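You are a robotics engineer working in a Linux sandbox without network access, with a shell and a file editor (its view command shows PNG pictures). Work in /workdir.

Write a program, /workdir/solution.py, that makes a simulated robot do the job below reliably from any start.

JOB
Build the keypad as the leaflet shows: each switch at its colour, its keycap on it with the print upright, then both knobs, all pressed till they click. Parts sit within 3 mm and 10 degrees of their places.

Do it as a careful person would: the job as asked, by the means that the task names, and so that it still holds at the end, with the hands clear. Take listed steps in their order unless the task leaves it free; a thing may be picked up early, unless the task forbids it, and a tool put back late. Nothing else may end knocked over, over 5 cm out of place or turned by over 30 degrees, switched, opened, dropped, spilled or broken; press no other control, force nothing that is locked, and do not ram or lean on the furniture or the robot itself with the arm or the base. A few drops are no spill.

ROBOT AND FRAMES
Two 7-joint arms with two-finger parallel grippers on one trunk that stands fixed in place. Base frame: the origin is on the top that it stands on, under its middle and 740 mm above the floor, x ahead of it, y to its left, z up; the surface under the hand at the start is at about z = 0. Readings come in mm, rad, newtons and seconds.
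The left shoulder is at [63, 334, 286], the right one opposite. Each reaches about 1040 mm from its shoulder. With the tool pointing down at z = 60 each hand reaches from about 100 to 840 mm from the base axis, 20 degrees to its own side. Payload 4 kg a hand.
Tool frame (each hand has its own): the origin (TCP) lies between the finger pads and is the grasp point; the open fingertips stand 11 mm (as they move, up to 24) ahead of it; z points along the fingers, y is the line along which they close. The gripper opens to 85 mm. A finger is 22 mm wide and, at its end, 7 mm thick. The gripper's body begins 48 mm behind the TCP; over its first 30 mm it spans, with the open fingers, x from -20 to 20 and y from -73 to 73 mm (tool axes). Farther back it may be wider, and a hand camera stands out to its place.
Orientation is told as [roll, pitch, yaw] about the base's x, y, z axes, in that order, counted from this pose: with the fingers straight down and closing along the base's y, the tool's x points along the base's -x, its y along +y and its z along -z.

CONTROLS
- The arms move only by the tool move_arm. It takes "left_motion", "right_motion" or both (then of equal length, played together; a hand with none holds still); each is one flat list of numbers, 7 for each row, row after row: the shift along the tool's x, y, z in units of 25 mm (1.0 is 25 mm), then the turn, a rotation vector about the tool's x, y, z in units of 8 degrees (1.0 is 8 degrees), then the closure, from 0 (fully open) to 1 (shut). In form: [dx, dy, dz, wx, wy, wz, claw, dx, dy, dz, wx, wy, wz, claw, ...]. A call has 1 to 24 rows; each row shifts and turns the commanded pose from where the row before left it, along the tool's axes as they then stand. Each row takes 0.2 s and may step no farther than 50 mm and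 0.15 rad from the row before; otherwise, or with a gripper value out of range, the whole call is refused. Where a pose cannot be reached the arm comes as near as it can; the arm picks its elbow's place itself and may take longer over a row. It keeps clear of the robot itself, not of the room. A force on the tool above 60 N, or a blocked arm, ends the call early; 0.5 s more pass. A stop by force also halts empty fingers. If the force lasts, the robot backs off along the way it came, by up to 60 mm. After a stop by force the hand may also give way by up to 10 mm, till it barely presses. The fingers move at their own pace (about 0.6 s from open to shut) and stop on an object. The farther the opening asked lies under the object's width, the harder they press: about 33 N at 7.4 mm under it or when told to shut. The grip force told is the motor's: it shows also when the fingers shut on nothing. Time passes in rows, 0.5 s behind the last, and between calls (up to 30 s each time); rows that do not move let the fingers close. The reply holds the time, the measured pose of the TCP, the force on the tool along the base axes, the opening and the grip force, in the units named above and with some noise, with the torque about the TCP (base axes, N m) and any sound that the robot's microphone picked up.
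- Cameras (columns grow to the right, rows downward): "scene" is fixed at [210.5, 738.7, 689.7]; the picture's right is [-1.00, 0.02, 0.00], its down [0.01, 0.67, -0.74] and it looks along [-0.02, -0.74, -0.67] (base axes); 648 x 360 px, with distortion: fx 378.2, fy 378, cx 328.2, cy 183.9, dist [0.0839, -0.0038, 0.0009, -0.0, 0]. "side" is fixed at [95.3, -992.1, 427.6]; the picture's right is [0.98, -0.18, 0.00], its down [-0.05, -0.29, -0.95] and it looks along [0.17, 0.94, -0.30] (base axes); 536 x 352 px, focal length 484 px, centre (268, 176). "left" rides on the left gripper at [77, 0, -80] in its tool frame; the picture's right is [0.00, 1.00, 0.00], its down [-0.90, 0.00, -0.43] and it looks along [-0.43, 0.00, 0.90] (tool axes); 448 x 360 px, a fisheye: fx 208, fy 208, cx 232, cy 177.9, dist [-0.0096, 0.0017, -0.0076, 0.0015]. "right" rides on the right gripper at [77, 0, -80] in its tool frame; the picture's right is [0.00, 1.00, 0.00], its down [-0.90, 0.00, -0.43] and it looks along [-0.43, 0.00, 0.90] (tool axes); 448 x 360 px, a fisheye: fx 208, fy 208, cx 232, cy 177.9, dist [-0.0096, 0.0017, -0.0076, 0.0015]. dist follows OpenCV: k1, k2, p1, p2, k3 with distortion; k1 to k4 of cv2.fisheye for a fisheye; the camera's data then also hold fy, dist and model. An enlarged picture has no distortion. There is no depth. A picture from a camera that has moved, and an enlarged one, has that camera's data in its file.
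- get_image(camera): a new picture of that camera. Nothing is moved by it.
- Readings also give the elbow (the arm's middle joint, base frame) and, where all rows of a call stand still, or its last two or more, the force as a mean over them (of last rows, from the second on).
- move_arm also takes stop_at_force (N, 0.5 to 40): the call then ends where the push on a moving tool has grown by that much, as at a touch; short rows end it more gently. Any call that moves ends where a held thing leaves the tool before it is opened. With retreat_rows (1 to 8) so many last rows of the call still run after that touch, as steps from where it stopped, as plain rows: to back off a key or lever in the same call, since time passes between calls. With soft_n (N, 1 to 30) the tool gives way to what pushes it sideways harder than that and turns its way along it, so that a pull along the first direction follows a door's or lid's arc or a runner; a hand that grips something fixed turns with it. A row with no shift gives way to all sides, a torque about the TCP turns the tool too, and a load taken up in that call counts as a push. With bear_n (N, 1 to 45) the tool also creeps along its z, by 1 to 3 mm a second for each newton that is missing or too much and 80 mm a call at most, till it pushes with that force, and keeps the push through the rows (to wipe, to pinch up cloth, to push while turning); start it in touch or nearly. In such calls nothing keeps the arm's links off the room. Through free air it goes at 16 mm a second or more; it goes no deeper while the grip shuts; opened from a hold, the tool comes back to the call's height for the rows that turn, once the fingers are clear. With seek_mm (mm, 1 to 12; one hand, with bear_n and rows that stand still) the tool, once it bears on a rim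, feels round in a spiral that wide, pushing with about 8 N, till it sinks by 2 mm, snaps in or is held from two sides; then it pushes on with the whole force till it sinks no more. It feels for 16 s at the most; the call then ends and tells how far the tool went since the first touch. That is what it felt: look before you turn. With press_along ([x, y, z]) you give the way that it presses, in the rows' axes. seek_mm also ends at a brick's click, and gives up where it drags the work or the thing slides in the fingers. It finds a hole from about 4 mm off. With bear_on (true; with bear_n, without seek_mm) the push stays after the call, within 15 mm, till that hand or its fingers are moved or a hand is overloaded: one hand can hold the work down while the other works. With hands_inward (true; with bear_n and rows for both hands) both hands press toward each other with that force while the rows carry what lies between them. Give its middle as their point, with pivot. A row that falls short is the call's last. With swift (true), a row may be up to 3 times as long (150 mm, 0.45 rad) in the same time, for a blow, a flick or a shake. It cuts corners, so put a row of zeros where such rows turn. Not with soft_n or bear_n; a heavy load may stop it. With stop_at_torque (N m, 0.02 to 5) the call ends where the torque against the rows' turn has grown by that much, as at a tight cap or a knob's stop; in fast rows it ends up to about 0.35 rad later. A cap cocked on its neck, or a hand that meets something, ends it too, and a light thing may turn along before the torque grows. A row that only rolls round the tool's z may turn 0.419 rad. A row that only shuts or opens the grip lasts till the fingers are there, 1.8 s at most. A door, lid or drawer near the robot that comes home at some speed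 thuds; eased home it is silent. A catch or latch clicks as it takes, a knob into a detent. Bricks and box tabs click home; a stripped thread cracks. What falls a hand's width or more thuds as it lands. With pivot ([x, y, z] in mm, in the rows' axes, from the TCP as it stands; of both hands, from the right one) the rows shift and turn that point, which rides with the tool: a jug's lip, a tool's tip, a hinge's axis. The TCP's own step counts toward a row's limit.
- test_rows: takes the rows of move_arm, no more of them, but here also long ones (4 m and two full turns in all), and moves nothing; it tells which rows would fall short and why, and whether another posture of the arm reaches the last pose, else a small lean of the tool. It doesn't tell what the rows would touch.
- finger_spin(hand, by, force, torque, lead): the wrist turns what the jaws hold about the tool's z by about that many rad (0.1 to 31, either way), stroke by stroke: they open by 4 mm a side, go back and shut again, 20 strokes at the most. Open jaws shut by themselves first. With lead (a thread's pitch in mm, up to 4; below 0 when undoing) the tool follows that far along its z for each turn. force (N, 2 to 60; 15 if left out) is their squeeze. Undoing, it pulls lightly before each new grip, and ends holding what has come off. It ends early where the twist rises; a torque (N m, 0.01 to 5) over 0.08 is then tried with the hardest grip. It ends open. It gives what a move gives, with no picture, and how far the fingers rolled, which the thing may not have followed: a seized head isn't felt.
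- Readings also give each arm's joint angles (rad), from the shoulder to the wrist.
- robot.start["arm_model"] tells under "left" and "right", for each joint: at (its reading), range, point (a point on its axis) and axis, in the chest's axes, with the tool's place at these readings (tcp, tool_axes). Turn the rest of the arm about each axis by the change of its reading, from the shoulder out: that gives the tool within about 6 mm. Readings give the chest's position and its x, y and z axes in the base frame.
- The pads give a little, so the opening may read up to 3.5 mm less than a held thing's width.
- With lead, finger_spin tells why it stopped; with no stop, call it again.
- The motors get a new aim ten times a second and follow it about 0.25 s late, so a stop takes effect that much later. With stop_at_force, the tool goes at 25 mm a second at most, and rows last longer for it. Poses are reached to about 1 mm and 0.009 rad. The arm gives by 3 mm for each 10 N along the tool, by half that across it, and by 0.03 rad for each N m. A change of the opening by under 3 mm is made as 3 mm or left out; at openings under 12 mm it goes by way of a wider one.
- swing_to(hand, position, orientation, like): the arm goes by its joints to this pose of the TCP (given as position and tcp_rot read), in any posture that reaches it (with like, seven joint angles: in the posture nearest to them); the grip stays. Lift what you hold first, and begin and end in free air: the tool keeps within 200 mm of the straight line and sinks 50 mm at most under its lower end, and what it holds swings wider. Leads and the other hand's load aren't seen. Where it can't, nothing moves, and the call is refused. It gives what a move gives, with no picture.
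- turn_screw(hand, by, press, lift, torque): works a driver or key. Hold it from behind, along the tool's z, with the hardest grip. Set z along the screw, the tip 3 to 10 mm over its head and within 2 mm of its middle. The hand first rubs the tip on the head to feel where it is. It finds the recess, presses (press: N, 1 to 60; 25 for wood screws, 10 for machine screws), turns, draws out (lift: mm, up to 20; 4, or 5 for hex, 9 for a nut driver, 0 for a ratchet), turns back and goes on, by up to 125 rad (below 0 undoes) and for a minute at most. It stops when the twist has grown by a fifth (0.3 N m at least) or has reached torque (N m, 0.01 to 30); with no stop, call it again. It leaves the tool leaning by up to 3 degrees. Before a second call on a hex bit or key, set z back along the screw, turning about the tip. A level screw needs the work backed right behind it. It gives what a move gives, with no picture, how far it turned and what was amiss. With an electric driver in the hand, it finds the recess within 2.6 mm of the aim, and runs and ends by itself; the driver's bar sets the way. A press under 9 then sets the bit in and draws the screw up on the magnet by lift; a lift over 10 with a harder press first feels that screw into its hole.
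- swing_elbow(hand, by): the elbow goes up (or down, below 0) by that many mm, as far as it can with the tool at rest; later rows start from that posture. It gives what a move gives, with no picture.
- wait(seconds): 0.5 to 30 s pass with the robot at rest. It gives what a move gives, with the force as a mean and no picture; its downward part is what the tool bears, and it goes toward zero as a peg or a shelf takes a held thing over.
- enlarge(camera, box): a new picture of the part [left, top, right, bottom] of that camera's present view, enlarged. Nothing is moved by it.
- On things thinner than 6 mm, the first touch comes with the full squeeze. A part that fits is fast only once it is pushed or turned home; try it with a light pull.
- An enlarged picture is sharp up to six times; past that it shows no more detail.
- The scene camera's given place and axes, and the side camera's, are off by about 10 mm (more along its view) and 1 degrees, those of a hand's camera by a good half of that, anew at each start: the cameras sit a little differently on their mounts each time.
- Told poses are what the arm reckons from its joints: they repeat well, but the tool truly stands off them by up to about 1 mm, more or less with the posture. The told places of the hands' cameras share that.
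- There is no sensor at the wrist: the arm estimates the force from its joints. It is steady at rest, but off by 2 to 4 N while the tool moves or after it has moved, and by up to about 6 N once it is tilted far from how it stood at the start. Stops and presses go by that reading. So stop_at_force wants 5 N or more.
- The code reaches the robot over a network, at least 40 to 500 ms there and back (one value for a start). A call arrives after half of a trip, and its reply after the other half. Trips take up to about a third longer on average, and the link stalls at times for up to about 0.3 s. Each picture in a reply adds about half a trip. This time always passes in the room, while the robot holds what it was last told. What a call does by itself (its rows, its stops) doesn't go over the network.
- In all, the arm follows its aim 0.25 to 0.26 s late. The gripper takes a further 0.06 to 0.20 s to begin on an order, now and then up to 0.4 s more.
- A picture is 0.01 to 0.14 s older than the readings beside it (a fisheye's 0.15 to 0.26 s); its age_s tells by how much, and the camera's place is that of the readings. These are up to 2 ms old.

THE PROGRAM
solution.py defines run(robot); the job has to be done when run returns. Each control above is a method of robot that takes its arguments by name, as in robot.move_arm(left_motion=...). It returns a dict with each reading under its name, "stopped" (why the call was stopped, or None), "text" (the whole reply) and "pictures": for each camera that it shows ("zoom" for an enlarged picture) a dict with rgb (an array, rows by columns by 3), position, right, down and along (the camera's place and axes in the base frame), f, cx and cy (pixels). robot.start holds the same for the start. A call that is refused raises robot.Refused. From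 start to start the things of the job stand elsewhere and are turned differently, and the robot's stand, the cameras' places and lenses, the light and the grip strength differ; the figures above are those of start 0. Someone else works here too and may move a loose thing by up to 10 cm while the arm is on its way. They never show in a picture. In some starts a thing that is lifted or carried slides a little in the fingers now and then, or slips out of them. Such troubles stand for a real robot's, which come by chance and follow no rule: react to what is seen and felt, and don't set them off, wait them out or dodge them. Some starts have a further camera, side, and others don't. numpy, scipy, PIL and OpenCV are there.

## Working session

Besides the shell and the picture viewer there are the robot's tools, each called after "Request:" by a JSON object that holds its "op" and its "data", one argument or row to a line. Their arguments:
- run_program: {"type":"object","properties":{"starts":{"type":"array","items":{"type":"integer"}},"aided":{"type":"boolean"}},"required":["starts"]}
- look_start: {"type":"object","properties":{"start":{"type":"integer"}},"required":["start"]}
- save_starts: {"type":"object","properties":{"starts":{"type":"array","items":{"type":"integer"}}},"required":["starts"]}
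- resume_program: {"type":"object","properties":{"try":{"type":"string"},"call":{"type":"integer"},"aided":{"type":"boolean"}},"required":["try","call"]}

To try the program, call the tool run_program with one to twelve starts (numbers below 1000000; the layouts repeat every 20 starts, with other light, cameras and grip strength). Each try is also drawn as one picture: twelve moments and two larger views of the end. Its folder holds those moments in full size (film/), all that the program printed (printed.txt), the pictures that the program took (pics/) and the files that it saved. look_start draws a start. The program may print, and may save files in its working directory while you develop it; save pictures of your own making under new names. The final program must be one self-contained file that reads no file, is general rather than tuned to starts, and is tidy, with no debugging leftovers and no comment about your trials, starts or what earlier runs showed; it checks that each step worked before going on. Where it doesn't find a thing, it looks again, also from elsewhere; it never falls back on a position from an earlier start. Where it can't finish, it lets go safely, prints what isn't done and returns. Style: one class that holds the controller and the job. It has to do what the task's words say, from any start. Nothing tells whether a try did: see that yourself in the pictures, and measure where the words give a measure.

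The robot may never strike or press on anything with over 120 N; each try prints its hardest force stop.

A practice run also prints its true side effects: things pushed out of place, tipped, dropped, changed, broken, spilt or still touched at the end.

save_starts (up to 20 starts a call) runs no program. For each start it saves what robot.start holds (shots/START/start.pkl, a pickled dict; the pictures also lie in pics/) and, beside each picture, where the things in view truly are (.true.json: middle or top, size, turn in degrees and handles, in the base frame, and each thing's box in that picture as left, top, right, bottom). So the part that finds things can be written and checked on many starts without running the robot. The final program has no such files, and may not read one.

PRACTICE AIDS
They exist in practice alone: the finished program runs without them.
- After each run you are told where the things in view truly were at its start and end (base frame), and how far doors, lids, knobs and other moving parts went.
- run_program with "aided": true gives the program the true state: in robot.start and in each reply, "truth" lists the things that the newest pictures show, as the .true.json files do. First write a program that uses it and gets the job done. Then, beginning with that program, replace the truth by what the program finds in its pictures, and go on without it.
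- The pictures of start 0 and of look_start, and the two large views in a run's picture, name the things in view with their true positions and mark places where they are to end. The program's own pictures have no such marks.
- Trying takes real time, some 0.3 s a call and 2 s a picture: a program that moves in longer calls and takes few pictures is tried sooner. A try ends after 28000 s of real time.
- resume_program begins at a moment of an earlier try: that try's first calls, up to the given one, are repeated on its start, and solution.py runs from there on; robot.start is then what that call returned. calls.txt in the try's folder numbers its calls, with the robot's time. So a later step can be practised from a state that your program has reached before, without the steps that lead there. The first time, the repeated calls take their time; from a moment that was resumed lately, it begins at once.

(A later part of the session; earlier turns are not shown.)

```bash
cd /workdir && cat src/head.py src/a_geom.py src/b_model.py src/c_fit.py src/d_see.py
```

```text
from contextlib import suppress
from functools import lru_cache
from itertools import chain, combinations, islice, product
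from operator import itemgetter
from types import SimpleNamespace as Record

import cv2
import numpy as np
from numpy.linalg import inv, norm
from scipy.cluster.hierarchy import fclusterdata
from scipy.spatial import ConvexHull, cKDTree
from scipy.spatial.transform import Rotation

UP = np.array([0.0, 0.0, 1.0])
def turn(vector):
    return Rotation.from_rotvec(vector).as_matrix()


def about(axis, degrees):
    return turn(np.eye(3)["xyz".index(axis)] * np.radians(degrees))


def pose(rotation=np.eye(3), position=(0, 0, 0)):
    frame = np.eye(4)
    frame[:3, :3], frame[:3, 3] = rotation, position
    return frame


def shift(x=0.0, y=0.0, z=0.0):
    return pose(position=(x, y, z))


def apply(frame, points):
    return np.asarray(points, float) @ frame[:3, :3].T + frame[:3, 3]


def unit(vectors):
    vectors = np.asarray(vectors, float)
    return vectors / (norm(vectors, axis=-1, keepdims=True) + 1e-12)


def angle(a, b):
    """Degrees between two directions."""
    return np.degrees(np.arccos(np.clip((unit(a) * unit(b)).sum(-1), -1, 1)))


def twist(a, b):
    """Degrees between the orientations of two frames."""
    return np.degrees(np.arccos(np.clip((np.trace(a[:3, :3].T @ b[:3, :3]) - 1) / 2, -1, 1)))


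def gap(a, b):
    return norm(a[:3, 3] - b[:3, 3])


def alike(a, b, distance, degrees):
    return gap(a, b) < distance and twist(a, b) < degrees


def square(half_x, half_y, z, at=(0, 0)):
    return [(at[0] + sx * half_x, at[1] + sy * half_y, z) for sx, sy in ((1, 1), (-1, 1), (-1, -1), (1, -1))]


def circle(radius, z, at=(0, 0), sides=32):
    angles = np.arange(sides) * 2 * np.pi / sides
    return [(at[0] + radius * np.cos(a), at[1] + radius * np.sin(a), z) for a in angles]


def rounded(half_x, half_y, radius, z, steps=4):
    corners = []
    for quarter, (x, y, _) in enumerate(square(half_x - radius, half_y - radius, z)):
        for a in (quarter + np.linspace(0, 1, steps)) * np.pi / 2:
            corners.append((x + radius * np.cos(a), y + radius * np.sin(a), z))
    return corners


def solid(*rings):
    """The convex body round some points: its corners, face planes and edges."""
    points = np.vstack(rings).astype(float)
    hull = ConvexHull(points)
    edges = []
    for i, (face, neighbours) in enumerate(zip(hull.simplices, hull.neighbors)):
        for k, j in enumerate(neighbours):
            first, second = hull.equations[i, :3], hull.equations[j, :3]
            if j > i and first @ second < 0.9999:
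                edges.append((*points[np.delete(face, k)], first, second))
    return Record(corners=points[hull.vertices], planes=np.unique(hull.equations.round(6), axis=0), edges=edges)


def shape(solids, outlines=(), spacing=1.0):
    """A model to fit: points along its edges, each with its direction and the normals on either side."""
    edges = [edge for body in solids for edge in body.edges]
    for outline in outlines:
        outline = np.array(outline, float)
        edges += [(a, b, UP, UP) for a, b in zip(outline, np.roll(outline, -1, 0))]
    marks = []
    for a, b, first, second in edges:
        count = max(1, round(norm(b - a) / spacing))
        marks += [(a + (b - a) * (k + 0.5) / count, unit(b - a), first, second) for k in range(count)]
    corners = np.vstack([body.corners for body in solids]) if solids else np.zeros((0, 3))
    return Record(solids=solids, marks=np.array(marks), corners=corners)


def planes_at(frame, solids):
    return [body.planes @ inv(frame) for body in solids]


def hidden(points, eye, planes, slack=0.12):
    """Which sight lines from the eye to the points pass through a convex body."""
    start = points @ planes[:, :3].T + planes[:, 3] + slack
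    rate = planes[:, :3] @ eye + planes[:, 3] + slack - start
    crossing = -start / np.where(abs(rate) < 1e-9, 1e-9, rate)
    enter = np.where(rate <= -1e-9, crossing, 0).max(-1)
    leave = np.where(rate > -1e-9, crossing, 1).min(-1)
    return np.maximum(enter, 0) < np.minimum(leave, 1)
def tip_reach(opening):
    """How far the fingertips stand ahead of the TCP."""
    return np.interp(opening, [16, 28, 40, 60, 85], [24.3, 23.7, 22.5, 19.0, 10.9])


def pad_solids(opening):
    tip = tip_reach(opening)
    profile = [(x, tip - 11 + y) for x, y, _ in rounded(11, 11, 4.7, 0, 5)[:10]] + [(-11, tip - 37.5), (11, tip - 37.5)]
    return [solid([(x, side * (opening / 2 + y), z) for x, z in profile for y in layer])
            for side in (-1, 1) for layer in ((0, 1.4), (1.4, 6.6))]


def link_solids(opening):
    """The links behind the pads."""
    half, tip = opening / 2, tip_reach(opening)
    profile = [(11, half + 6.6, tip - 13), (11, half + 15, tip - 20), (13.5, half + 30, tip - 45),
               (19.5, half + 1, tip - 39), (19.5, half + 13, tip - 39), (20, 5, -62), (14, 60 + half * 0.3, -62)]
    return [solid([(front * x, side * y, z) for x, y, z in profile for front in (-1, 1)]) for side in (-1, 1)]


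def frustum(*levels):
    return solid(*[square(half, half, z) for half, z in levels])


def barrel(*levels, at=(0, 0)):
    return solid(*[circle(radius, z, at) for radius, z in levels])


MOUNT = pose(about("y", -25.5) @ about("z", 90), (77, 0, -80.3))
DOWN = np.diag([-1.0, 1.0, -1.0])
WIDE, GAPE, TIP = 85.0, 30.0, 24.3
WRIST, UPPER_ARM, FOREARM = 309.0, 421.0, 314.0
REGRIP = 12.0
SHOULDERS = {"left": np.array([60.0, 330.0, 286.0]), "right": np.array([60.0, -330.0, 286.0])}
HAND_BODY = [solid(square(20, 73, -52), square(20, 73, -100)),
             solid(circle(40, -80, sides=8), circle(50, -160, sides=8), circle(60, -WRIST - 40, sides=8)),
             solid(square(45, 28, -68, (65, 0)), square(45, 28, -200, (65, 0)))]
STATIONS = ((210, -15), (80, -15), (80, 30), (210, 30))
OTHER_STATIONS = ((290, -25), (140, -30), (40, 5), (140, 20), (290, 10))

# For each colour: its hue, how far the hue may stray, and the least saturation.
HUES = {"red": (2, 10, 0.36), "orange": (23, 11, 0.48), "yellow": (48, 13, 0.48), "green": (130, 24, 0.28),
        "teal": (179, 20, 0.3), "blue": (223, 20, 0.34), "purple": (270, 24, 0.28), "pink": (-23, 14, 0.24)}
COLOURS = tuple(HUES)
PLATE = 22.0
HOLES = dict(zip(COLOURS, [(x, y) for y in (25, -23) for x in (-54, -32, -10, 12)]))
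BARS = {colour: (x, y - 13.75) for colour, (x, y) in HOLES.items()}
SHAFTS = ((50, 24), (50, -24))

SWITCH = shape([frustum((7.8, 8.3), (7.8, 9.35)),
                frustum((7.45, 8.8), (6.48, 14.0), (6.15, 14.5), (5.6, 14.72)),
                solid(square(2, 0.55, 14), square(2, 0.55, 18.45)),
                solid(square(0.55, 2, 14), square(0.55, 2, 18.45)),
                frustum((5.9, 3.35), (6.93, 4.9), (6.93, 8.8)),
                barrel((1.95, 0), (1.95, 4))], spacing=0.8)
CAP = shape([frustum((9, 0), (7.4, 9.3))], spacing=0.8)
KNOB = shape([barrel((9.8, 0), (9.8, 15.8), (9.1, 16.5))], [circle(7.5, 16.51)], spacing=0.8)
CASE = [solid(rounded(75, 48, 6, 0, 3), rounded(75, 48, 6, PLATE, 3))] + [
    solid(circle(3.2, PLATE, at, 8), circle(3.2, 35.5, at, 8)) for at in SHAFTS]

# For each kind of part: its model, its hull and the solids that have its colour; the height of its base when seated,
# how far over that it hovers, and how far over that it rests before it is pressed; the heights above its base at which
# the fingertips may hold it; the height of its widest part; its symmetry, and the turns at which it may be seated;
# and the tilts at which it lies still, each with how far off that it may be let go.
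KINDS = {
    "switch": Record(name="switch", model=SWITCH, hull=solid(SWITCH.corners), tinted=SWITCH.solids[:4],
                     seat=13.7, hover=11, loose=3.2, tips=(10.5, 11.6), waist=8.8, period=90, spins=range(0, 360, 90),
                     rests={0: 4, 39: 6, 76: 15, 104: 15, 138: 8}),
    "keycap": Record(name="keycap", model=CAP, hull=CAP.solids[0], tinted=CAP.solids,
                     seat=28.4, hover=8, loose=3.2, tips=(2.7, 4.2, 5.7), waist=3.0, period=90, spins=[0],
                     rests={0: 30, 100: 12, 180: 25}),
    "knob": Record(name="knob", model=KNOB, hull=solid(circle(10, 0, sides=12), circle(10, 16.5, sides=12)),
                   tinted=KNOB.solids, seat=25.0, hover=13, loose=4.5, tips=(5.0, 8.0), waist=8.2, period=30,
                   spins=range(0, 360, 30), rests={0: 25, 90: 15, 180: 25})}
STEPS = [Record(kind=KINDS[name], colour=colour, at=at)
         for name in ("switch", "keycap") for colour, at in HOLES.items()]
STEPS += [Record(kind=KINDS["knob"], colour="black", at=at) for at in SHAFTS]
ANY_PART = solid(circle(15, 0, sides=8), circle(15, 28, sides=8))


def new_part(colour, place, belief):
    return Record(colour=colour, place=place, belief=belief, kind=None, frame=None, tried=[], landed=[])


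def among(thing, things):
    return any(thing is other for other in things)


def moved(body, frame):
    return solid(apply(frame, body.corners))


@lru_cache(maxsize=4)
def assembly(seated):
    """The model of the case with some parts on it, each given by the name of its kind and its place."""
    solids = [moved(body, shift(*at, KINDS[name].seat)) for name, at in seated
              for body in KINDS[name].tinted[:2 if name == "switch" and ("keycap", at) in seated else None]]
    outlines = [square(7.05, 7.05, PLATE, at) for at in HOLES.values() if ("switch", at) not in seated]
    outlines += [square(7, 2.25, PLATE, at) for at in BARS.values()] + [rounded(75, 48, 6, PLATE)]
    return shape(solids, outlines, spacing=2.5)
def project(view, points):
    """Pixels and depths of base-frame points."""
    local = apply(inv(view.camera), points)
    depth = np.maximum(local[..., 2], 1e-3)
    return local[..., :2] / depth[..., None] * view.f + view.centre, depth


def sight(view, pixels):
    pixels = (np.asarray(pixels, float) - view.centre) / view.f
    return unit(np.concatenate([pixels, np.ones_like(pixels[..., :1])], -1) @ view.camera[:3, :3].T)


def at_height(eye, rays, z):
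    return eye + rays * (z - eye[2]) / rays[..., 2:]


def sample(image, pixels):
    pixels = np.asarray(pixels, np.float32)
    return cv2.remap(image, pixels[..., 0], pixels[..., 1], cv2.INTER_LINEAR, borderMode=cv2.BORDER_REPLICATE)


def visible_marks(view, model, frame, screens=()):
    """The model's edge points that show in a view, with their pixels and the directions across their edges."""
    marks = model.marks
    eye = apply(inv(frame), view.camera[:3, 3])
    towards = unit(eye - marks[:, 0])
    first, second = (towards * marks[:, 2]).sum(1), (towards * marks[:, 3]).sum(1)
    bend = (marks[:, 2] * marks[:, 3]).sum(1)
    marks = marks[(np.maximum(first, second) > 0.03) & ((first * second < 0) | (bend < 0.6) | (bend > 0.9999))]
    for body in model.solids:
        marks = marks[~hidden(marks[:, 0], eye, body.planes)]
    for planes in [*view.screens, *screens]:
        marks = marks[~hidden(marks[:, 0], eye, planes @ frame, slack=-0.5)]
    pixels, depth = project(view, apply(frame, marks[:, 0]))
    along = unit(project(view, apply(frame, marks[:, 0] + 0.1 * marks[:, 1]))[0] - pixels)
    inside = (depth > 20) & (pixels > 4).all(1) & (pixels < np.array(view.light.shape[1::-1]) - 5).all(1)
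    return marks[inside, 0], pixels[inside], along[inside, ::-1] * [1, -1], depth[inside]


def find_edges(view, pixels, across, reach):
    """How far across each point the picture's edge lies (pixels), and how strong it is."""
    steps = np.arange(-np.ceil(reach) - 1.25, np.ceil(reach) + 1.3, 0.5)
    line = pixels[:, None] + steps[:, None] * across[:, None]
    along = across[:, None, ::-1] * [1.5, -1.5]
    profile = sum(sample(view.light, line + k * along) for k in (-1, 0, 1)) / 3
    slope = norm(profile[:, 3:] - profile[:, :-3], axis=2)
    steps = (steps[3:] + steps[:-3]) / 2
    peaks = (slope[:, 1:-1] >= slope[:, 2:]) & (slope[:, 1:-1] >= slope[:, :-2])
    best = (np.sqrt(slope[:, 1:-1]) * peaks * np.exp(-0.5 * (steps[1:-1] / reach) ** 2)).argmax(1) + 1
    rows = np.arange(len(pixels))
    before, peak, after = (slope[rows, best + k] for k in (-1, 0, 1))
    fraction = np.clip(0.5 * (before - after) / np.minimum(before - 2 * peak + after, -1e-6), -1, 1)
    strength = peak * peaks[rows, best - 1] / (profile.mean((1, 2)) + 0.08)
    return steps[best] + 0.5 * fraction, strength


def fit_pose(views, model, frame, reaches, spread=(3, 3, 3, 15, 15, 15), screens=()):
    """Moves a model till its edges lie on the pictures' edges.

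    reaches are the search widths in mm, round by round; spread is the doubt about the first guess in mm and
    degrees along the model's axes. Returns the pose and the share of the model's edges that were found.
    """
    guess, share = frame, 0.0
    doubt = np.r_[spread[:3], np.radians(spread[3:])]
    for reach in reaches:
        found = []
        for view in views:
            points, pixels, across, depth = visible_marks(view, model, frame, screens)
            if len(points) > 5:
                grain = np.median(depth) / view.f
                offset, strength = find_edges(view, pixels, across, max(reach / grain, 1.5))
                weight = np.clip(strength / 0.15, 0, 1) ** 2
                found.append((view, points, across, (pixels * across).sum(1) + offset, weight, grain))
        if not found:
            return frame, 0.0
        for _ in range(3):
            change = inv(guess) @ frame
            normal = np.diag(doubt ** -2)
            pull = -np.r_[change[:3, 3], Rotation.from_matrix(change[:3, :3]).as_rotvec()] / doubt ** 2
            agree = []
            for view, points, across, line, weight, grain in found:
                relative = inv(view.camera) @ frame
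                local = apply(relative, points)
                flat = local[:, :2] / local[:, 2:]
                miss = (((flat * view.f + view.centre) * across).sum(1) - line) * grain
                rate = np.c_[across, -(across * flat).sum(1)] * (view.f * grain / local[:, 2:]) @ relative[:3, :3]
                rate = np.c_[rate, np.cross(points, rate)]
                noise = 0.08 + 0.4 * grain
                trust = weight / (1 + (miss / max(noise, reach / 4)) ** 2) / (2 * noise) ** 2
                normal += rate.T @ (rate * trust[:, None])
                pull -= rate.T @ (trust * miss)
                agree.append(np.sqrt(weight) * np.exp(-0.5 * (miss / (1.5 * noise)) ** 2))
            step = np.linalg.solve(normal, pull)
            frame = frame @ pose(turn(step[3:]), step[:3])
        share = float(np.concatenate(agree).mean())
    return frame, share


def grid(*axes):
    return np.stack(np.meshgrid(*axes, indexing="ij"), -1).reshape(-1, len(axes)).astype(float)


def span(reach, step):
    return np.arange(-reach, reach + step / 2, step)


def best_shifts(views, model, frame, shifts, blur, count=1, screens=()):
    """The shifts of a model that lay most of its edges on the pictures' edges, well apart and best first."""
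    score = np.zeros(len(shifts))
    for view in views:
        points, _, across, depth = visible_marks(view, model, frame, screens)
        if len(points) > 5:
            some = slice(None, None, 1 + len(points) // 120)
            width = max(blur * view.f / np.median(depth), 0.8)
            soft = cv2.GaussianBlur(view.light, (0, 0), width)
            pixels = project(view, apply(frame, points[some]) + shifts[:, None])[0]
            ahead, behind = (sample(soft, pixels + way * width * across[some]) for way in (1, -1))
            score += np.minimum(norm(ahead - behind, axis=2) / (ahead + behind + 0.1).mean(2), 0.25).sum(1)
    found = []
    for _ in range(count):
        found.append(shift(*shifts[score.argmax()]) @ frame)
        score[norm(shifts - shifts[score.argmax()], axis=1) < 4 * blur] = -1
    return found


def best_fit(fits):
    return max(fits, key=lambda fit: fit[1])


def find_mount(views):
    """The true place of a hand camera on its tool, from pictures of the open finger pads."""
    views = [Record(**{**vars(view), "camera": MOUNT, "screens": ()}) for view in views]
    pads = shape(pad_solids(WIDE + 0.1))
    shifts = grid(span(18, 1.5), span(18, 1.5), span(33, 1.5)) @ MOUNT[:3, :3].T

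    def fit(guess):
        return fit_pose(views, pads, guess, (1.5, 1, 0.7, 0.5, 0.4, 0.3), (5, 5, 5, 0.8, 0.8, 0.8))

    frame, _ = best_fit(map(fit, best_shifts(views, pads, np.eye(4), shifts, 0.7, 6)))
    frame, share = best_fit(fit(shift(*(frame[:3, 3] + step))) for step in np.vstack([np.eye(3), -np.eye(3), UP * 0]))
    return inv(frame) @ MOUNT, share
def new_view(picture, tool, opening, arm):
    """A picture with its camera's place and with what of the hand stands in its way."""
    light = cv2.GaussianBlur((picture["rgb"].astype(np.float32) / 255) ** 1.6, (0, 0), 0.7)
    fingers = pad_solids(opening) + link_solids(opening) + HAND_BODY[:1]
    view = Record(rgb=picture["rgb"], light=light, f=picture["f"], centre=np.array([picture["cx"], picture["cy"]]),
                  camera=tool @ arm.mount, screens=planes_at(tool, fingers), arm=arm, tones=None)
    view.eye = view.camera[:3, 3]
    view.open = cv2.erode(1 - paint(view, tool, fingers), np.ones((5, 5), np.uint8), borderValue=0)
    return view


def fill(mask, pixels, value=1):
    corners = np.clip(pixels * 16, -2e5, 2e5).round().astype(np.int32)
    return cv2.fillConvexPoly(mask, cv2.convexHull(corners), value, shift=4)


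def paint(view, frame, solids):
    """The mask of the pixels that some solids cover."""
    mask = np.zeros(view.rgb.shape[:2], np.uint8)
    for body in solids:
        pixels, depth = project(view, apply(frame, body.corners))
        if (depth > 5).any():
            fill(mask, pixels)
    return mask


def shows(view, points):
    """Which points lie in the picture and not behind the hand."""
    pixels, depth = project(view, points)
    cells = np.clip(pixels, 0, np.array(view.open.shape[::-1]) - 1).astype(int)
    return (depth > 20) & (view.open[cells[..., 1], cells[..., 0]] > 0)


def table_colour(views):
    """The colour in which one camera sees the bare table in front of the robot."""
    points = grid(np.arange(120, 400, 7), span(200, 7), [0])
    return np.median(np.vstack([sample(view.rgb, project(view, points)[0][:, None])[shows(view, points), 0]
                                for view in views]), axis=0)


def balanced(view):
    return cv2.GaussianBlur(view.rgb.astype(np.float32), (0, 0), 0.8) / np.float32(view.arm.white)


def tones(view):
    """For each of the parts' colours, the mask of its pixels."""
    if view.tones is None:
        hue, saturation, value = cv2.split(cv2.cvtColor(balanced(view), cv2.COLOR_RGB2HSV))
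        view.tones = {colour: (abs(wrap(hue - middle)) < width) & (saturation > least) & (value > 0.2)
                      for colour, (middle, width, least) in HUES.items()}
        view.tones["black"] = (value < 0.53) & ~np.any(list(view.tones.values()), axis=0)
        view.tones = {colour: mask.astype(np.uint8) & view.open for colour, mask in view.tones.items()}
    return view.tones


def blobs(view, colour, known=()):
    """The patches of a colour that could be a part on the table, apart from some known bodies of that colour."""
    mask = cv2.medianBlur(tones(view)[colour] & (1 - paint(view, np.eye(4), known)), 3)
    least = 120 if colour == "black" else 18
    middle = at_height(view.eye, sight(view, [224, 224]), 10)
    bridge = 2 * int(np.clip(1.2 * view.f / norm(middle - view.eye), 1, 12)) + 1
    mask = cv2.morphologyEx(mask, cv2.MORPH_CLOSE, cv2.getStructuringElement(cv2.MORPH_ELLIPSE, (bridge, bridge)))
    border = 1 - cv2.erode(view.open, np.ones((5, 5), np.uint8), borderValue=0)
    found = []
    for outline in cv2.findContours(mask, cv2.RETR_EXTERNAL, cv2.CHAIN_APPROX_NONE)[0]:
        hull = cv2.convexHull(outline)[:, 0].astype(float)
        moments = cv2.moments(np.float32(hull))
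        if moments["m00"] < 6:
            continue
        ray = sight(view, [moments["m10"] / moments["m00"], moments["m01"] / moments["m00"]])
        if ray[2] > -0.3:
            continue
        place = at_height(view.eye, ray, 12)
        rays = sight(view, hull)
        rim = view.eye + rays * (norm(place - view.eye) / (rays @ ray))[:, None]
        area = norm(np.cross(rim - place, np.roll(rim, 1, 0) - place).sum(0)) / 2
        if least < area < 750 and norm(rim - place, axis=1).max() < 22:
            found.append(Record(view=view, colour=colour, hull=hull, ray=ray, place=place, area=area,
                                whole=not border[outline[:, 0, 1], outline[:, 0, 0]].any()))
    return found


def meet(eyes, rays):
    """The point nearest to some sight lines, and how far the worst of them misses it."""
    across = np.eye(3) - rays[..., :, None] * rays[..., None, :]
    point = np.linalg.solve(across.sum(-3) + 1e-9 * np.eye(3), (across @ eyes[..., None]).sum(-3))[..., 0]
    return point, norm(np.cross(point[..., None, :] - eyes, rays), axis=-1).max(-1)


def in_sight(point, eye, obstacles):
    return not any(hidden(point[None], eye, body.planes)[0] for body in obstacles)


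def find_spots(views, colour, known, obstacles):
    """The places where some views show a small thing of one colour, each with the share of them that do."""
    seen = [blob for view in views for blob in blobs(view, colour, known)
            if blob.whole and in_sight(blob.place, view.eye, obstacles)]
    spots = []
    while seen:
        places = np.array([blob.place for blob in seen])
        close = norm(places[:, None] - places, axis=2) < 12
        members = close[close.sum(1).argmax()]
        place = places[members].mean(0)
        watchers = sum(shows(view, place + grid([-12, 12], [-12, 12], [0])).all() for view in views)
        spots.append(new_part(colour, place, min(members.sum() / max(watchers, 2), 1)))
        seen = [blob for blob, member in zip(seen, members) if not member]
    return spots


def stereo_points(views):
    """Points of textured things that two views from different places agree on."""
    finder, matcher = cv2.SIFT_create(400, contrastThreshold=0.03), cv2.BFMatcher()
    features = []
    for view in views:
        keys, codes = finder.detectAndCompute(cv2.cvtColor(view.rgb, cv2.COLOR_RGB2GRAY),
                                              cv2.erode(view.open, np.ones((15, 15), np.uint8)))
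        if len(keys) > 3:
            features.append((view.eye, sight(view, [key.pt for key in keys]), codes))
    points = [np.zeros((0, 3))]
    for (eye, rays, codes), (other_eye, other_rays, other_codes) in combinations(features, 2):
        pairs = 60 < norm(eye - other_eye) < 330 and [
            (best.queryIdx, best.trainIdx) for best, second in matcher.knnMatch(codes, other_codes, 2)
            if best.distance < 0.75 * second.distance]
        if pairs:
            first, second = np.array(pairs).T
            point, miss = meet(np.array([eye, other_eye]), np.stack([rays[first], other_rays[second]], 1))
            ahead = ((point - eye) * rays[first]).sum(1) > 60
            points.append(point[(miss < 1.2) & ahead & (angle(rays[first], other_rays[second]) > 7)])
    points = np.vstack(points)
    return points[np.unique((points / 3).round(), axis=0, return_index=True)[1]]
```

```bash
cd /workdir && cat src/e_plan.py src/f_find.py src/f_parts.py src/f_plan.py
```

```text
def obstacle(body, frame=np.eye(4)):
    corners = apply(frame, body.corners)
    return Record(planes=body.planes @ inv(frame), low=corners.min(0), high=corners.max(0))


def grown(body, margin):
    return Record(planes=body.planes - [0, 0, 0, margin], low=body.low - margin, high=body.high + margin)


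def half_space(plane):
    """The obstacle that lies behind a plane."""
    return Record(planes=plane[None], low=np.full(3, -np.inf), high=np.full(3, np.inf))


def depth_in(body, points):
    """How deep points lie inside an obstacle; below zero outside it."""
    return -(points @ body.planes[:, :3].T + body.planes[:, 3]).max(-1)


@lru_cache(maxsize=None)
def hand_points(opening, closed):
    """Points all over a hand whose pads move between two openings, with the room that each of them needs."""
    groups = [(pad_solids(width), 2.5, 0.7) for width in {opening, (opening + closed) / 2, closed}]
    groups += [(link_solids(opening), 6, 2.5), (HAND_BODY, 20, 6)]
    points = [shape(solids, spacing=spacing).marks[:, 0] for solids, spacing, _ in groups]
    room = np.concatenate([np.full(len(some), group[2]) for some, group in zip(points, groups)])
    points = np.vstack(points)
    keep = np.unique((points / 1.5).round(), axis=0, return_index=True)[1]
    return points[keep], room[keep]


def clearance(points, room, obstacles, enough=10.0):
    """The least spare room between some points and the table or any obstacle."""
    least = min(enough, (points[:, 2] - room).min())
    reach = enough + room.max()
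    low, high = points.min(0) - reach, points.max(0) + reach
    for body in obstacles:
        if least >= 0 and (body.low < high).all() and (body.high > low).all():
            near = ((points > body.low - reach) & (points < body.high + reach)).all(1)
            if near.any():
                least = min(least, -(depth_in(body, points[near]) + room[near]).max())
    return least


def wrap(degrees):
    return (degrees + 180) % 360 - 180


def heading(vector):
    return np.degrees(np.arctan2(vector[1], vector[0]))


def swing(a, b):
    """The shortest turn from one direction to another, as a rotation vector."""
    return unit(np.cross(a, b)) * np.radians(angle(a, b))


def tool_at(position, yaw, lean=(0, 0, 0)):
    """A tool pose whose camera stands toward the yaw, leaning by a rotation vector."""
    return pose(turn(lean) @ about("z", yaw + 180) @ DOWN, position)


def posture(shoulder, tool):
    """A tool pose as an arm with its elbow up sees it: the joints' places, the bearing, and the roll from that."""
    forward, along = tool[:3, 0], tool[:3, 2]
    wrist = tool[:3, 3] - along * WRIST
    stretch = norm(wrist - shoulder)
    way = (wrist - shoulder) / stretch
    rise = (UP - way * way[2]) / np.sqrt(1.000001 - way[2] ** 2)
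    ahead = (UPPER_ARM ** 2 - FOREARM ** 2 + stretch ** 2) / (2 * stretch)
    elbow = shoulder + way * ahead + rise * np.sqrt(max(UPPER_ARM ** 2 - ahead ** 2, 0))
    roll = wrap(heading(forward + along * forward[2] / (1 - along[2])) - heading(way))
    return Record(wrist=wrist, elbow=elbow, stretch=stretch, bearing=heading(way), roll=roll)


def strain(arm, tool):
    """How awkward a pose is for an arm; infinite out of its reach, or where its links would touch something."""
    held = posture(arm.shoulder, tool)
    if not 248 < held.stretch < 728 or norm((held.wrist - arm.shoulder)[:2]) < 100:
        return np.inf
    bend, lean = np.degrees(np.arccos(np.clip([(held.wrist - held.elbow) @ tool[:3, 2] / FOREARM, -tool[2, 2]], -1, 1)))
    forearm = held.elbow + np.array([[0], [0.35], [0.7]]) * (held.wrist - held.elbow)
    room = min((-depth_in(body, forearm).max() for body in arm.bounds), default=np.inf)
    if bend > 114 or room < 35:
        return np.inf
    excess = np.array([(abs(held.roll) - 110) / 35, (310 - held.stretch) / 40, (held.stretch - 620) / 70,
                       (bend - 90) / 20, (35 - bend) / 15, (150 - room) / 50])
    return (np.maximum(excess, 0) ** 2).sum() + (lean / 35) ** 2


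def best_first(options, refine):
    """What comes of refining some options, cheapest first. Both come with their cost; refining can only add to it."""
    ready = []
    for cost, option in sorted((entry for entry in options if entry[0] < np.inf), key=itemgetter(0)):
        while ready and ready[0][0] <= cost:
            yield ready.pop(0)
        ready += [(cost + extra, result) for extra, result in refine(*option) if extra < np.inf]
        ready.sort(key=itemgetter(0))
    yield from ready


def between(a, b, step, degrees):
    """Poses along the straight way from one pose to another, that one included."""
    count = max(1, int(np.ceil(max(gap(a, b) / step, twist(a, b) / degrees))))
    spin = Rotation.from_matrix(a[:3, :3].T @ b[:3, :3]).as_rotvec()
    return [pose(a[:3, :3] @ turn(spin * t), a[:3, 3] * (1 - t) + b[:3, 3] * t)
            for t in np.arange(1, count + 1) / count]


def subdivide(start, path, step=42, degrees=8):
    return [frame for a, b in zip([start, *path], path) for frame in between(a, b, step, degrees)]


def transit(shoulder, start, goal, rolls, height, bow):
    """A way up to a height, across and down, that rolls the wrist as given and keeps it off the shoulder."""
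    first, last = posture(shoulder, start), posture(shoulder, goal)
    heights = max(start[2, 3], height), max(goal[2, 3], height)
    leans = swing(-UP, start[:3, 2]), swing(-UP, goal[:3, 2])
    count = int(np.clip(np.ceil(max(abs(rolls[1] - rolls[0]) / 45, gap(start, goal) / 130)), 2, 7))
    path = []
    for t in np.linspace(0, 1, count + 1):
        def blend(a, b):
            return a * (1 - t) + b * t
        offset = (blend(first.wrist, last.wrist) - shoulder + bow * min(1, 3 * t, 3 - 3 * t))[:2]
        least = min(275, blend(*(norm((end.wrist - shoulder)[:2]) for end in (first, last))))
        offset = unit(offset) * max(norm(offset), least)
        frame = tool_at((0, 0, blend(*heights)), heading(offset) + blend(*rolls), blend(*leans))
        frame[:2, 3] = shoulder[:2] + offset + frame[:2, 2] * WRIST
        path.append(frame)
    return path


def ways_out(tool):
    """Poses to which the tool may first draw back, if it cannot rise from where it is."""
    return ([tool] + [tool @ shift(z=-back) for back in (50, 110)]
            + [shift(*aside) @ tool for reach in (40, 80) for aside in circle(reach, 5, sides=8)])


def distinct(start, path):
    """A path without the poses that the next one repeats, or that it starts from."""
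    return [a for a, b in zip(path, path[1:]) if not alike(a, b, 2, 2) and not alike(a, start, 2, 2)] + path[-1:]


def motion_rows(start, frames, opening):
    rows = []
    for a, b in zip([start, *frames], frames):
        step = inv(a) @ b
        spin = Rotation.from_matrix(step[:3, :3]).as_rotvec(degrees=True)
        rows += [*step[:3, 3] / 25, *spin / 8, 1 - opening / WIDE]
    return [float(value) for value in rows]


def station(shoulder, offset, tilt):
    """A pose high over the table, with the wrist so far to the arm's own side and the camera ahead."""
    frame = tool_at((0, 0, 0), 0, (0, -np.radians(tilt), 0))
    frame[:3, 3] = [330, np.copysign(offset, shoulder[1]), 680] + frame[:3, 2] * WRIST
    return frame


def vantages(point, least_back):
    """Pairs of poses that show a point from two sides, each with how poorly it does."""
    leans = [(0, 0, 0)] + circle(0.35, 0, sides=8) + circle(0.7, 0, sides=8)
    for yaw, lean, back, side in product(range(0, 360, 30), leans, (least_back, least_back + 70), (-1, 1)):
        frame = tool_at(point, yaw, lean) @ shift(z=-back)
        pair = frame @ shift(-85, side * 55, -80), frame @ shift(0, 0, -60)
        slant = max(angle((tool @ MOUNT)[:3, 3] - point, UP) for tool in pair)
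        yield (slant / 45) ** 4 + norm(lean) + back / 45, pair


ROBOT_BODY = [obstacle(solid(*rings)) for rings in (
    [circle(48, 0, sides=12), circle(48, 90, sides=12)],
    [square(95, 27, 88, (-17, 0)), square(95, 27, 113, (-17, 0))],
    [circle(22, 110, (-3, 0), 8), circle(22, 700, (-170, 0), 8)],
    *([circle(48, 0, at, 12), circle(48, 330, at, 12)] for at in SHOULDERS.values()))]
def clusters(points, link):
    """The larger groups of points that hang together."""
    labels = fclusterdata(points, link, "distance") if len(points) > 1 else []
    return [points[labels == label] for label in set(labels) if (labels == label).sum() >= 20]


def leaning_sheet(points):
    """The corners of the sheet that most of some points lie on, the two on the table first."""
    trios = points[np.random.default_rng(0).integers(len(points), size=(300, 3))]
    normals = unit(np.cross(trios[:, 1] - trios[:, 0], trios[:, 2] - trios[:, 0]))
    flat = abs(((points - trios[:, :1]) * normals[:, None]).sum(2)) < 7
    sheet = points[flat[(flat.sum(1) * (norm(normals[:, :2], axis=1) > 0.6)).argmax()]]
    middle = sheet.mean(0)
    normal = np.linalg.svd(sheet - middle)[2][2]
    level = unit(np.cross(UP, normal * np.sign(normal @ ([250, 0, 400] - middle))))
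    slope = np.cross(normal, level)
    slope *= np.sign(slope[2])
    if len(sheet) < 0.4 * len(points) or slope[2] < 0.5:
        return None
    along, up = (sheet - middle) @ level, (sheet - middle) @ slope
    return middle + grid([-middle[2] / slope[2], up.max() + 25], [along.min() - 20, along.max() + 20]) @ [slope, level]


def find_obstacles(points, case):
    """Convex bodies round the leaflets and other things on the table, and the walls behind the leaflets."""
    points = points[(points[:, 2] > 28) & (points[:, 2] < 420) & (norm(points[:, :2] - case[:2, 3], axis=1) > 120)]
    points = points[cKDTree(points).query_ball_point(points, 32, return_length=True) > 3]
    sheets = [sheet for sheet in map(leaning_sheet, clusters(points[points[:, 2] > 70], 85)) if sheet is not None]
    bodies = [obstacle(solid(sheet, sheet * [1, 1, 0] - UP)) for sheet in sheets]
    for body in bodies:
        points = points[depth_in(body, points) < -50]
    bodies += [obstacle(solid(group, group * [1, 1, 0] - UP))
               for group in clusters(points[points[:, 2] < 120], 45)]
    backs = [unit(np.cross(UP, sheet[1] - sheet[0])) for sheet in sheets]
    return bodies, [np.r_[-back, sheet[0] @ back + 220] for back, sheet in zip(backs, sheets)]


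def find_case(views, seated):
    """The case's pose, from the pattern of its colours and then from its edges, and how well the edges fit."""
    marks = {}
    for colour, at in HOLES.items():
        marks[colour] = ((*at, 33) if ("keycap", at) in seated else (*at, 27) if ("switch", at) in seated
                         else (*BARS[colour], PLATE))
    seen = [blob for view in views for colour in COLOURS for blob in blobs(view, colour)]
    if len(seen) < 4:
        return None, 0.0
    local = np.array([marks[blob.colour] for blob in seen])
    places = np.array([at_height(blob.view.eye, blob.ray, marks[blob.colour][2]) for blob in seen])
    colours = np.array([[blob.colour == colour for colour in COLOURS] for blob in seen])
    apart = norm(local[:, None] - local, axis=2)
    guesses = []
    for a, b in np.argwhere(np.triu((apart > 40) & (abs(apart - norm(places[:, None] - places, axis=2)) < 5))):
        frame = pose(about("z", heading(places[b] - places[a]) - heading(local[b] - local[a])))
        frame[:2, 3] = (places[[a, b]] - apply(frame, local[[a, b]])).mean(0)[:2]
        agree = np.exp(-0.5 * (norm(apply(frame, local) - places, axis=1) / 3.5) ** 2)
        guesses.append((frame, np.sqrt(agree @ colours).sum()))
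    if not guesses:
        return None, 0.0
    frame, _ = best_fit(guesses)
    middle = apply(frame, np.array(list(marks.values())))
    return fit_case(sorted(views, key=lambda view: -shows(view, middle).sum() * view.f / gap(view.camera, frame))[:3],
                    seated, frame)


def fit_case(views, seated, guess):
    """The case's pose near a guess, and the share of its edges that were found."""
    model = assembly(seated)
    shifts = grid(span(7, 0.7), span(7, 0.7), [0])
    guesses = [frame for degrees in (0, -3, 3)
               for frame in best_shifts(views, model, guess @ pose(about("z", degrees)), shifts, 0.7)]
    return best_fit(fit_pose(views, model, frame, (2, 1.3, 0.8, 0.5, 0.3), (2, 2, 1, 0.3, 0.3, 4)) for frame in guesses)


def case_patches(case, seated, colour):
    """Bodies round what has a part's colour on the case."""
    places = SHAFTS if colour == "black" else [HOLES[colour]]
    bodies = [solid(square(11, 11, PLATE, at), square(10, 10, KINDS[name].seat + 17, at))
              for name, at in seated if at in places]
    flats = ([square(9, 9, PLATE, at) for at in HOLES.values()] if colour == "black"
             else [square(8.5, 3.7, PLATE, BARS[colour])])
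    return [moved(body, case) for body in bodies + [solid(flat, flat - UP) for flat in flats]]


def bare_places(views, places, radius):
    """Which places show as bare table all round, in the views that see them."""
    ring = np.array([point for share in (0.2, 0.5, 0.75, 1) for point in circle(radius * share, 0, sides=16)])
    points = places[:, None] + ring
    bare, watchers = np.zeros(len(places)), np.zeros(len(places))
    for view in views:
        whole = shows(view, points).all(1)
        if whole.any():
            colours = sample(balanced(view), project(view, points[whole])[0])
            grey = colours.mean(2)
            plain = (np.ptp(colours, axis=2) < 0.12 * grey).all(1) & (grey.min(1) > 0.72 * grey.max(1))
            bare[whole] += plain & (grey.min(1) > 0.55)
            watchers += whole
    return (bare >= 2) & (bare > 0.6 * watchers)
def kinds_of(colour):
    return [KINDS["knob"]] if colour == "black" else [KINDS["switch"], KINDS["keycap"]]


@lru_cache(maxsize=None)
def attitudes(name):
    """Orientations that cover all the ways in which a kind of part can lie."""
    found = []
    for tilt in range(0, 181, 9):
        for bearing in np.linspace(0, 360, max(1, round(40 * np.sin(np.radians(tilt)))), endpoint=False):
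            found += [about("z", bearing) @ about("y", tilt) @ about("z", spin)
                      for spin in range(0, 1 if name == "knob" else 90, 9)]
    return np.array(found)


@lru_cache(maxsize=None)
def tinted_points(name):
    """Points on the coloured body of a part; and, for many directions, which of them show from there."""
    kind = KINDS[name]
    points = np.unique(np.vstack([shape(kind.tinted[:1], spacing=4).marks[:, 0].round(1),
                                  solid(*[body.corners for body in kind.tinted]).corners]), axis=0)
    directions = np.unique(attitudes(name)[:, :, 2].round(4), axis=0)
    showing = np.ones((len(directions), len(points)), bool)
    for (row, direction), body in product(enumerate(directions), kind.model.solids[len(kind.tinted):]):
        showing[row] &= ~hidden(points, direction * 170, body.planes)
    return points, cKDTree(directions), showing


def rough_poses(kind, seen, place):
    """For each range of tilts, the pose of a part whose coloured outline is most like some blobs."""
    points, directions, showing = tinted_points(kind.name)
    rotations = attitudes(kind.name)
    across, spare = [], []
    for blob in seen:
        eye, way = blob.view.eye, unit(place - blob.view.eye)
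        rays = sight(blob.view, blob.hull)
        rim = eye + rays * (norm(place - eye) / (rays @ way))[:, None] - place
        across.append(np.array(circle(1, 0, sides=20)) @ turn(swing(UP, way)).T)
        reach = np.float32(across[-1] @ rotations) @ np.float32(points.T)
        reach -= np.float32(99) * ~showing[directions.query(-way @ rotations)[1], None]
        spare.append((rim @ across[-1].T).max(0) - reach.max(2))
    across, spare = np.vstack(across), np.hstack(spare)
    shifts = spare @ np.linalg.pinv(across).T
    misfit = np.sqrt(0.1 + (spare - shifts @ across.T) ** 2).mean(1)
    bands = np.digitize(angle(rotations[:, :, 2], UP), (4, 22, 40, 65, 94, 120, 150))
    return [pose(rotations[best], place + shifts[best])
            for best in (np.where(bands == band, misfit, np.inf).argmin() for band in range(8))]


def filled(mask):
    outlines = cv2.findContours(mask, cv2.RETR_EXTERNAL, cv2.CHAIN_APPROX_SIMPLE)[0]
    return cv2.drawContours(np.zeros_like(mask), outlines, -1, 1, -1)


def overlap(view, colour, kind, frame):
    """How well the pixels of a colour match the coloured body of a part at a pose, from 0 to 1."""
    expected = paint(view, frame, kind.tinted)
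    if apply(inv(frame), view.eye)[2] < kind.waist:
        expected &= 1 - paint(view, frame, kind.model.solids[len(kind.tinted):])
    around = paint(view, frame @ shift(z=kind.waist) @ np.diag([1.3, 1.3, 1.3, 1]) @ shift(z=-kind.waist), [kind.hull])
    expected, found = filled(expected & view.open), filled(cv2.medianBlur(tones(view)[colour], 3) & around)
    return (expected & found).sum() / max((expected | found).sum(), 1)


def is_upright(frame):
    return angle(frame[:3, 2], UP) < 2.5


def fit_part(views, colour, kind, guess, sway=12):
    """A part's pose near a guess, and how well it explains the pictures, from 0 to 1. What stands upright stays so."""
    lean = 0.05 if is_upright(guess) else sway
    frame, share = fit_pose(views, kind.model, guess, (2, 1.3, 0.8, 0.5, 0.4, 0.3), (3, 3, 3, lean, lean, sway))
    return frame, np.sqrt(share * np.mean([overlap(view, colour, kind, frame) for view in views]))


def identify(colour, seen):
    """What part some blobs from different sides show: its kind and pose, and how sure that is."""
    place, _ = meet(np.array([blob.view.eye for blob in seen]), np.array([blob.ray for blob in seen]))
    views = [blob.view for blob in seen]
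    fits = [(kind, *fit_part(views, colour, kind, guess), is_upright(guess))
            for kind in kinds_of(colour) for guess in rough_poses(kind, seen, place)]
    fits = [(kind, *fit_part(views, colour, kind, frame), upright)
            for kind, frame, sureness, upright in sorted(fits, key=lambda fit: -fit[2] - 0.1 * fit[3])[:4]]
    return max(fits, key=lambda fit: fit[2] + 0.06 * fit[3])[:3]


def print_upright(views, frame):
    """A keycap's pose, turned so that its print reads along x; and how clearly the print's M shows that."""
    face = grid(-span(6.6, 0.2), span(6.6, 0.2), [9.3])[:, [1, 0, 2]].reshape(67, 67, 3)
    letter = np.zeros((41, 45), np.float32)
    cv2.polylines(letter, [np.array([(9, 35), (9, 5), (22, 33), (35, 5), (35, 35)])], False, 1, 6)
    letter = cv2.GaussianBlur(letter, (0, 0), 1.5)
    score = np.zeros(4)
    for view in views:
        if angle(view.eye - frame[:3, 3], frame[:3, 2]) < 65 and shows(view, apply(frame, face)).all():
            top = sample(view.light, project(view, apply(frame, face))[0])
            ink = cv2.copyMakeBorder(norm(top - np.median(top, axis=(0, 1)), axis=2), *[6] * 4, cv2.BORDER_CONSTANT)
            score += [cv2.matchTemplate(np.rot90(ink, k)[15:64, 4:55].copy(), letter, cv2.TM_CCOEFF_NORMED).max()
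                      for k in range(4)]
    ranked = np.sort(score)
    return frame @ pose(about("z", -90 * score.argmax())), ranked[3] - ranked[2]
def new_grip(tool, settled, cost, lifts, seats):
    return Record(tool=tool, settled=settled, cost=cost, lifts=lifts, seats=seats, holds=None)


def grips(kind, frame, rough):
    """The ways to set the fingers on a part that lies at a pose; if rough, also those that turn it as they shut.

    Each has the tool's pose, the part's pose once it is squeezed, a measure of how poor a way it is, by how much the
    fingers may stay short of that pose, and whether the part can be put in from there without being set down first.
    """
    waist = apply(frame, (0, 0, kind.waist))
    turns = [frame @ pose(about("z", spin)) for spin in range(0, 360, kind.period)]
    if angle(frame[:3, 2], UP) < 62:
        for turned in turns:
            tool = turned @ pose(DOWN, (0, 0, kind.tips[0] + TIP))
            yield new_grip(tool, frame, 0, np.subtract(kind.tips, kind.tips[0]), True)
    axes = [(turned[:3, 1], 1.5) for turned in turns] + [(frame[:3, 2], 6), (-frame[:3, 2], 6)] * rough
    for (axis, cost), skew in product(axes, (0, -15, 15, -30, 30) if rough else (0,)):
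        if abs(axis[2]) < 0.65:
            level = axis * [1, 1, 0]
            settled = pose(about("z", skew) @ turn(swing(axis, level)), waist) @ shift(*-waist) @ frame
            for tilt in range(-30, 61, 15):
                tool = pose(about("z", heading(level) + skew - 90) @ DOWN @ about("y", tilt), waist) @ shift(z=3 - TIP)
                yield new_grip(tool, settled, cost + 6 * abs(axis[2]) + abs(skew) / 5, (0, 2.5, 5), False)


def holds(kind, frame, grip):
    """The forms of a grip, the best first: deeper or shallower, to either side, and more or less open before."""
    corners, waist = apply(frame, kind.model.corners), apply(frame, (0, 0, kind.waist))
    floor = corners[:, 2].min()
    in_tray = kind.name == "switch" and floor > 2.3
    found = []
    for (rank, lift), (aside, spare) in product(enumerate(grip.lifts), ((0, 10), (0, 6), (-6, 7), (6, 7))):
        tool = grip.tool @ shift(aside, 0, -lift)
        lowest = apply(tool, [(-9.6, 0, TIP), (9.6, 0, TIP)])[:, 2].min()
        cost = 0.8 * rank + abs(aside) / 3 + (10 - spare) / 3 + 2 * max(floor + 9 - lowest, 0) * in_tray
        opening = round(2 * abs((corners - waist) @ tool[:3, 1]).max() + spare)
        found.append(Record(tool=tool, opening=opening, held=inv(tool) @ grip.settled, cost=cost, free=None,
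                            seats=grip.seats and rank < 2))
    return sorted(found, key=lambda hold: hold.cost)


def support(kind, frame):
    """What a part that is raised or propped up may be lying on."""
    corners = apply(frame, kind.model.corners)
    top = corners[:, 2].min()
    propped = kind.name == "keycap" and 5 < angle(frame[:3, 2], UP) < 60
    if propped:
        top = np.sort(corners[:, 2])[:4].max()
    body = obstacle(solid(circle(45, -20, frame[:2, 3], 8), circle(45, max(top, -5), frame[:2, 3], 8)))
    if propped:
        body.planes = np.vstack([body.planes, inv(frame)[2]])
    return body


def releases(kind, held):
    """The tilts of the tool about its closing line at which to let go of a part, and how the part then comes to rest.

    The work is the least that is still to be done to stand the part up; the cost includes it.
    """
    return releases_of(kind.name, round(held[0, 2], 2), round(held[2, 2], 2))


@lru_cache(maxsize=None)
def releases_of(name, across, along):
    tilts = np.arange(-38, 62, 2.0)
    height = (np.sin(np.radians(tilts)) * across - np.cos(np.radians(tilts)) * along) / max(np.hypot(across, along), 0.5)
    leans = np.degrees(np.arccos(np.clip(height, -1, 1)))
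    found = []
    for rest, slack in KINDS[name].rests.items():
        costs = np.where(abs(leans - rest) <= slack, 2 * ((leans - rest) / slack) ** 2 + (tilts / 35) ** 2, np.inf)
        work = REGRIP * np.digitize(rest, (62, 125))
        found += [Record(tilt=tilt, rest=rest, work=work, cost=work + cost - (tilt / 35) ** 2)
                  for tilt, before, cost, after in zip(tilts, np.r_[np.inf, costs], costs, np.r_[costs[1:], np.inf])
                  if before > cost <= after]
    return found


def grounded(kind, frame, place):
    """The shift that puts a part at a pose on the table at a place."""
    waist, floor = apply(frame, (0, 0, kind.waist)), apply(frame, kind.hull.corners)[:, 2].min()
    return shift(*place - [waist[0], waist[1], floor])


def come_to_rest(kind, frame, rest, place):
    """The pose into which a part falls that is let go at a place."""
    axis, tilt = frame[:3, 2], np.radians(rest)
    frame = pose(turn(swing(axis, unit(axis * [1, 1, 0]) * np.sin(tilt) + UP * np.cos(tilt))) @ frame[:3, :3])
    return grounded(kind, frame, place) @ frame


def lift_off(tool):
    return [shift(z=15) @ tool, shift(z=15) @ tool @ shift(z=-18)]


def has_room(tool, opening, obstacles, spare=0.3):
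    """Whether a hand can come to a pose, move its fingers there and leave again, without touching anything."""
    points, room = hand_points(opening, 15)
    return all(clearance(apply(frame, points), room, obstacles, spare + 1) > spare
               for frame in (tool, tool @ shift(z=-8), tool @ shift(z=-20), *lift_off(tool)))
```

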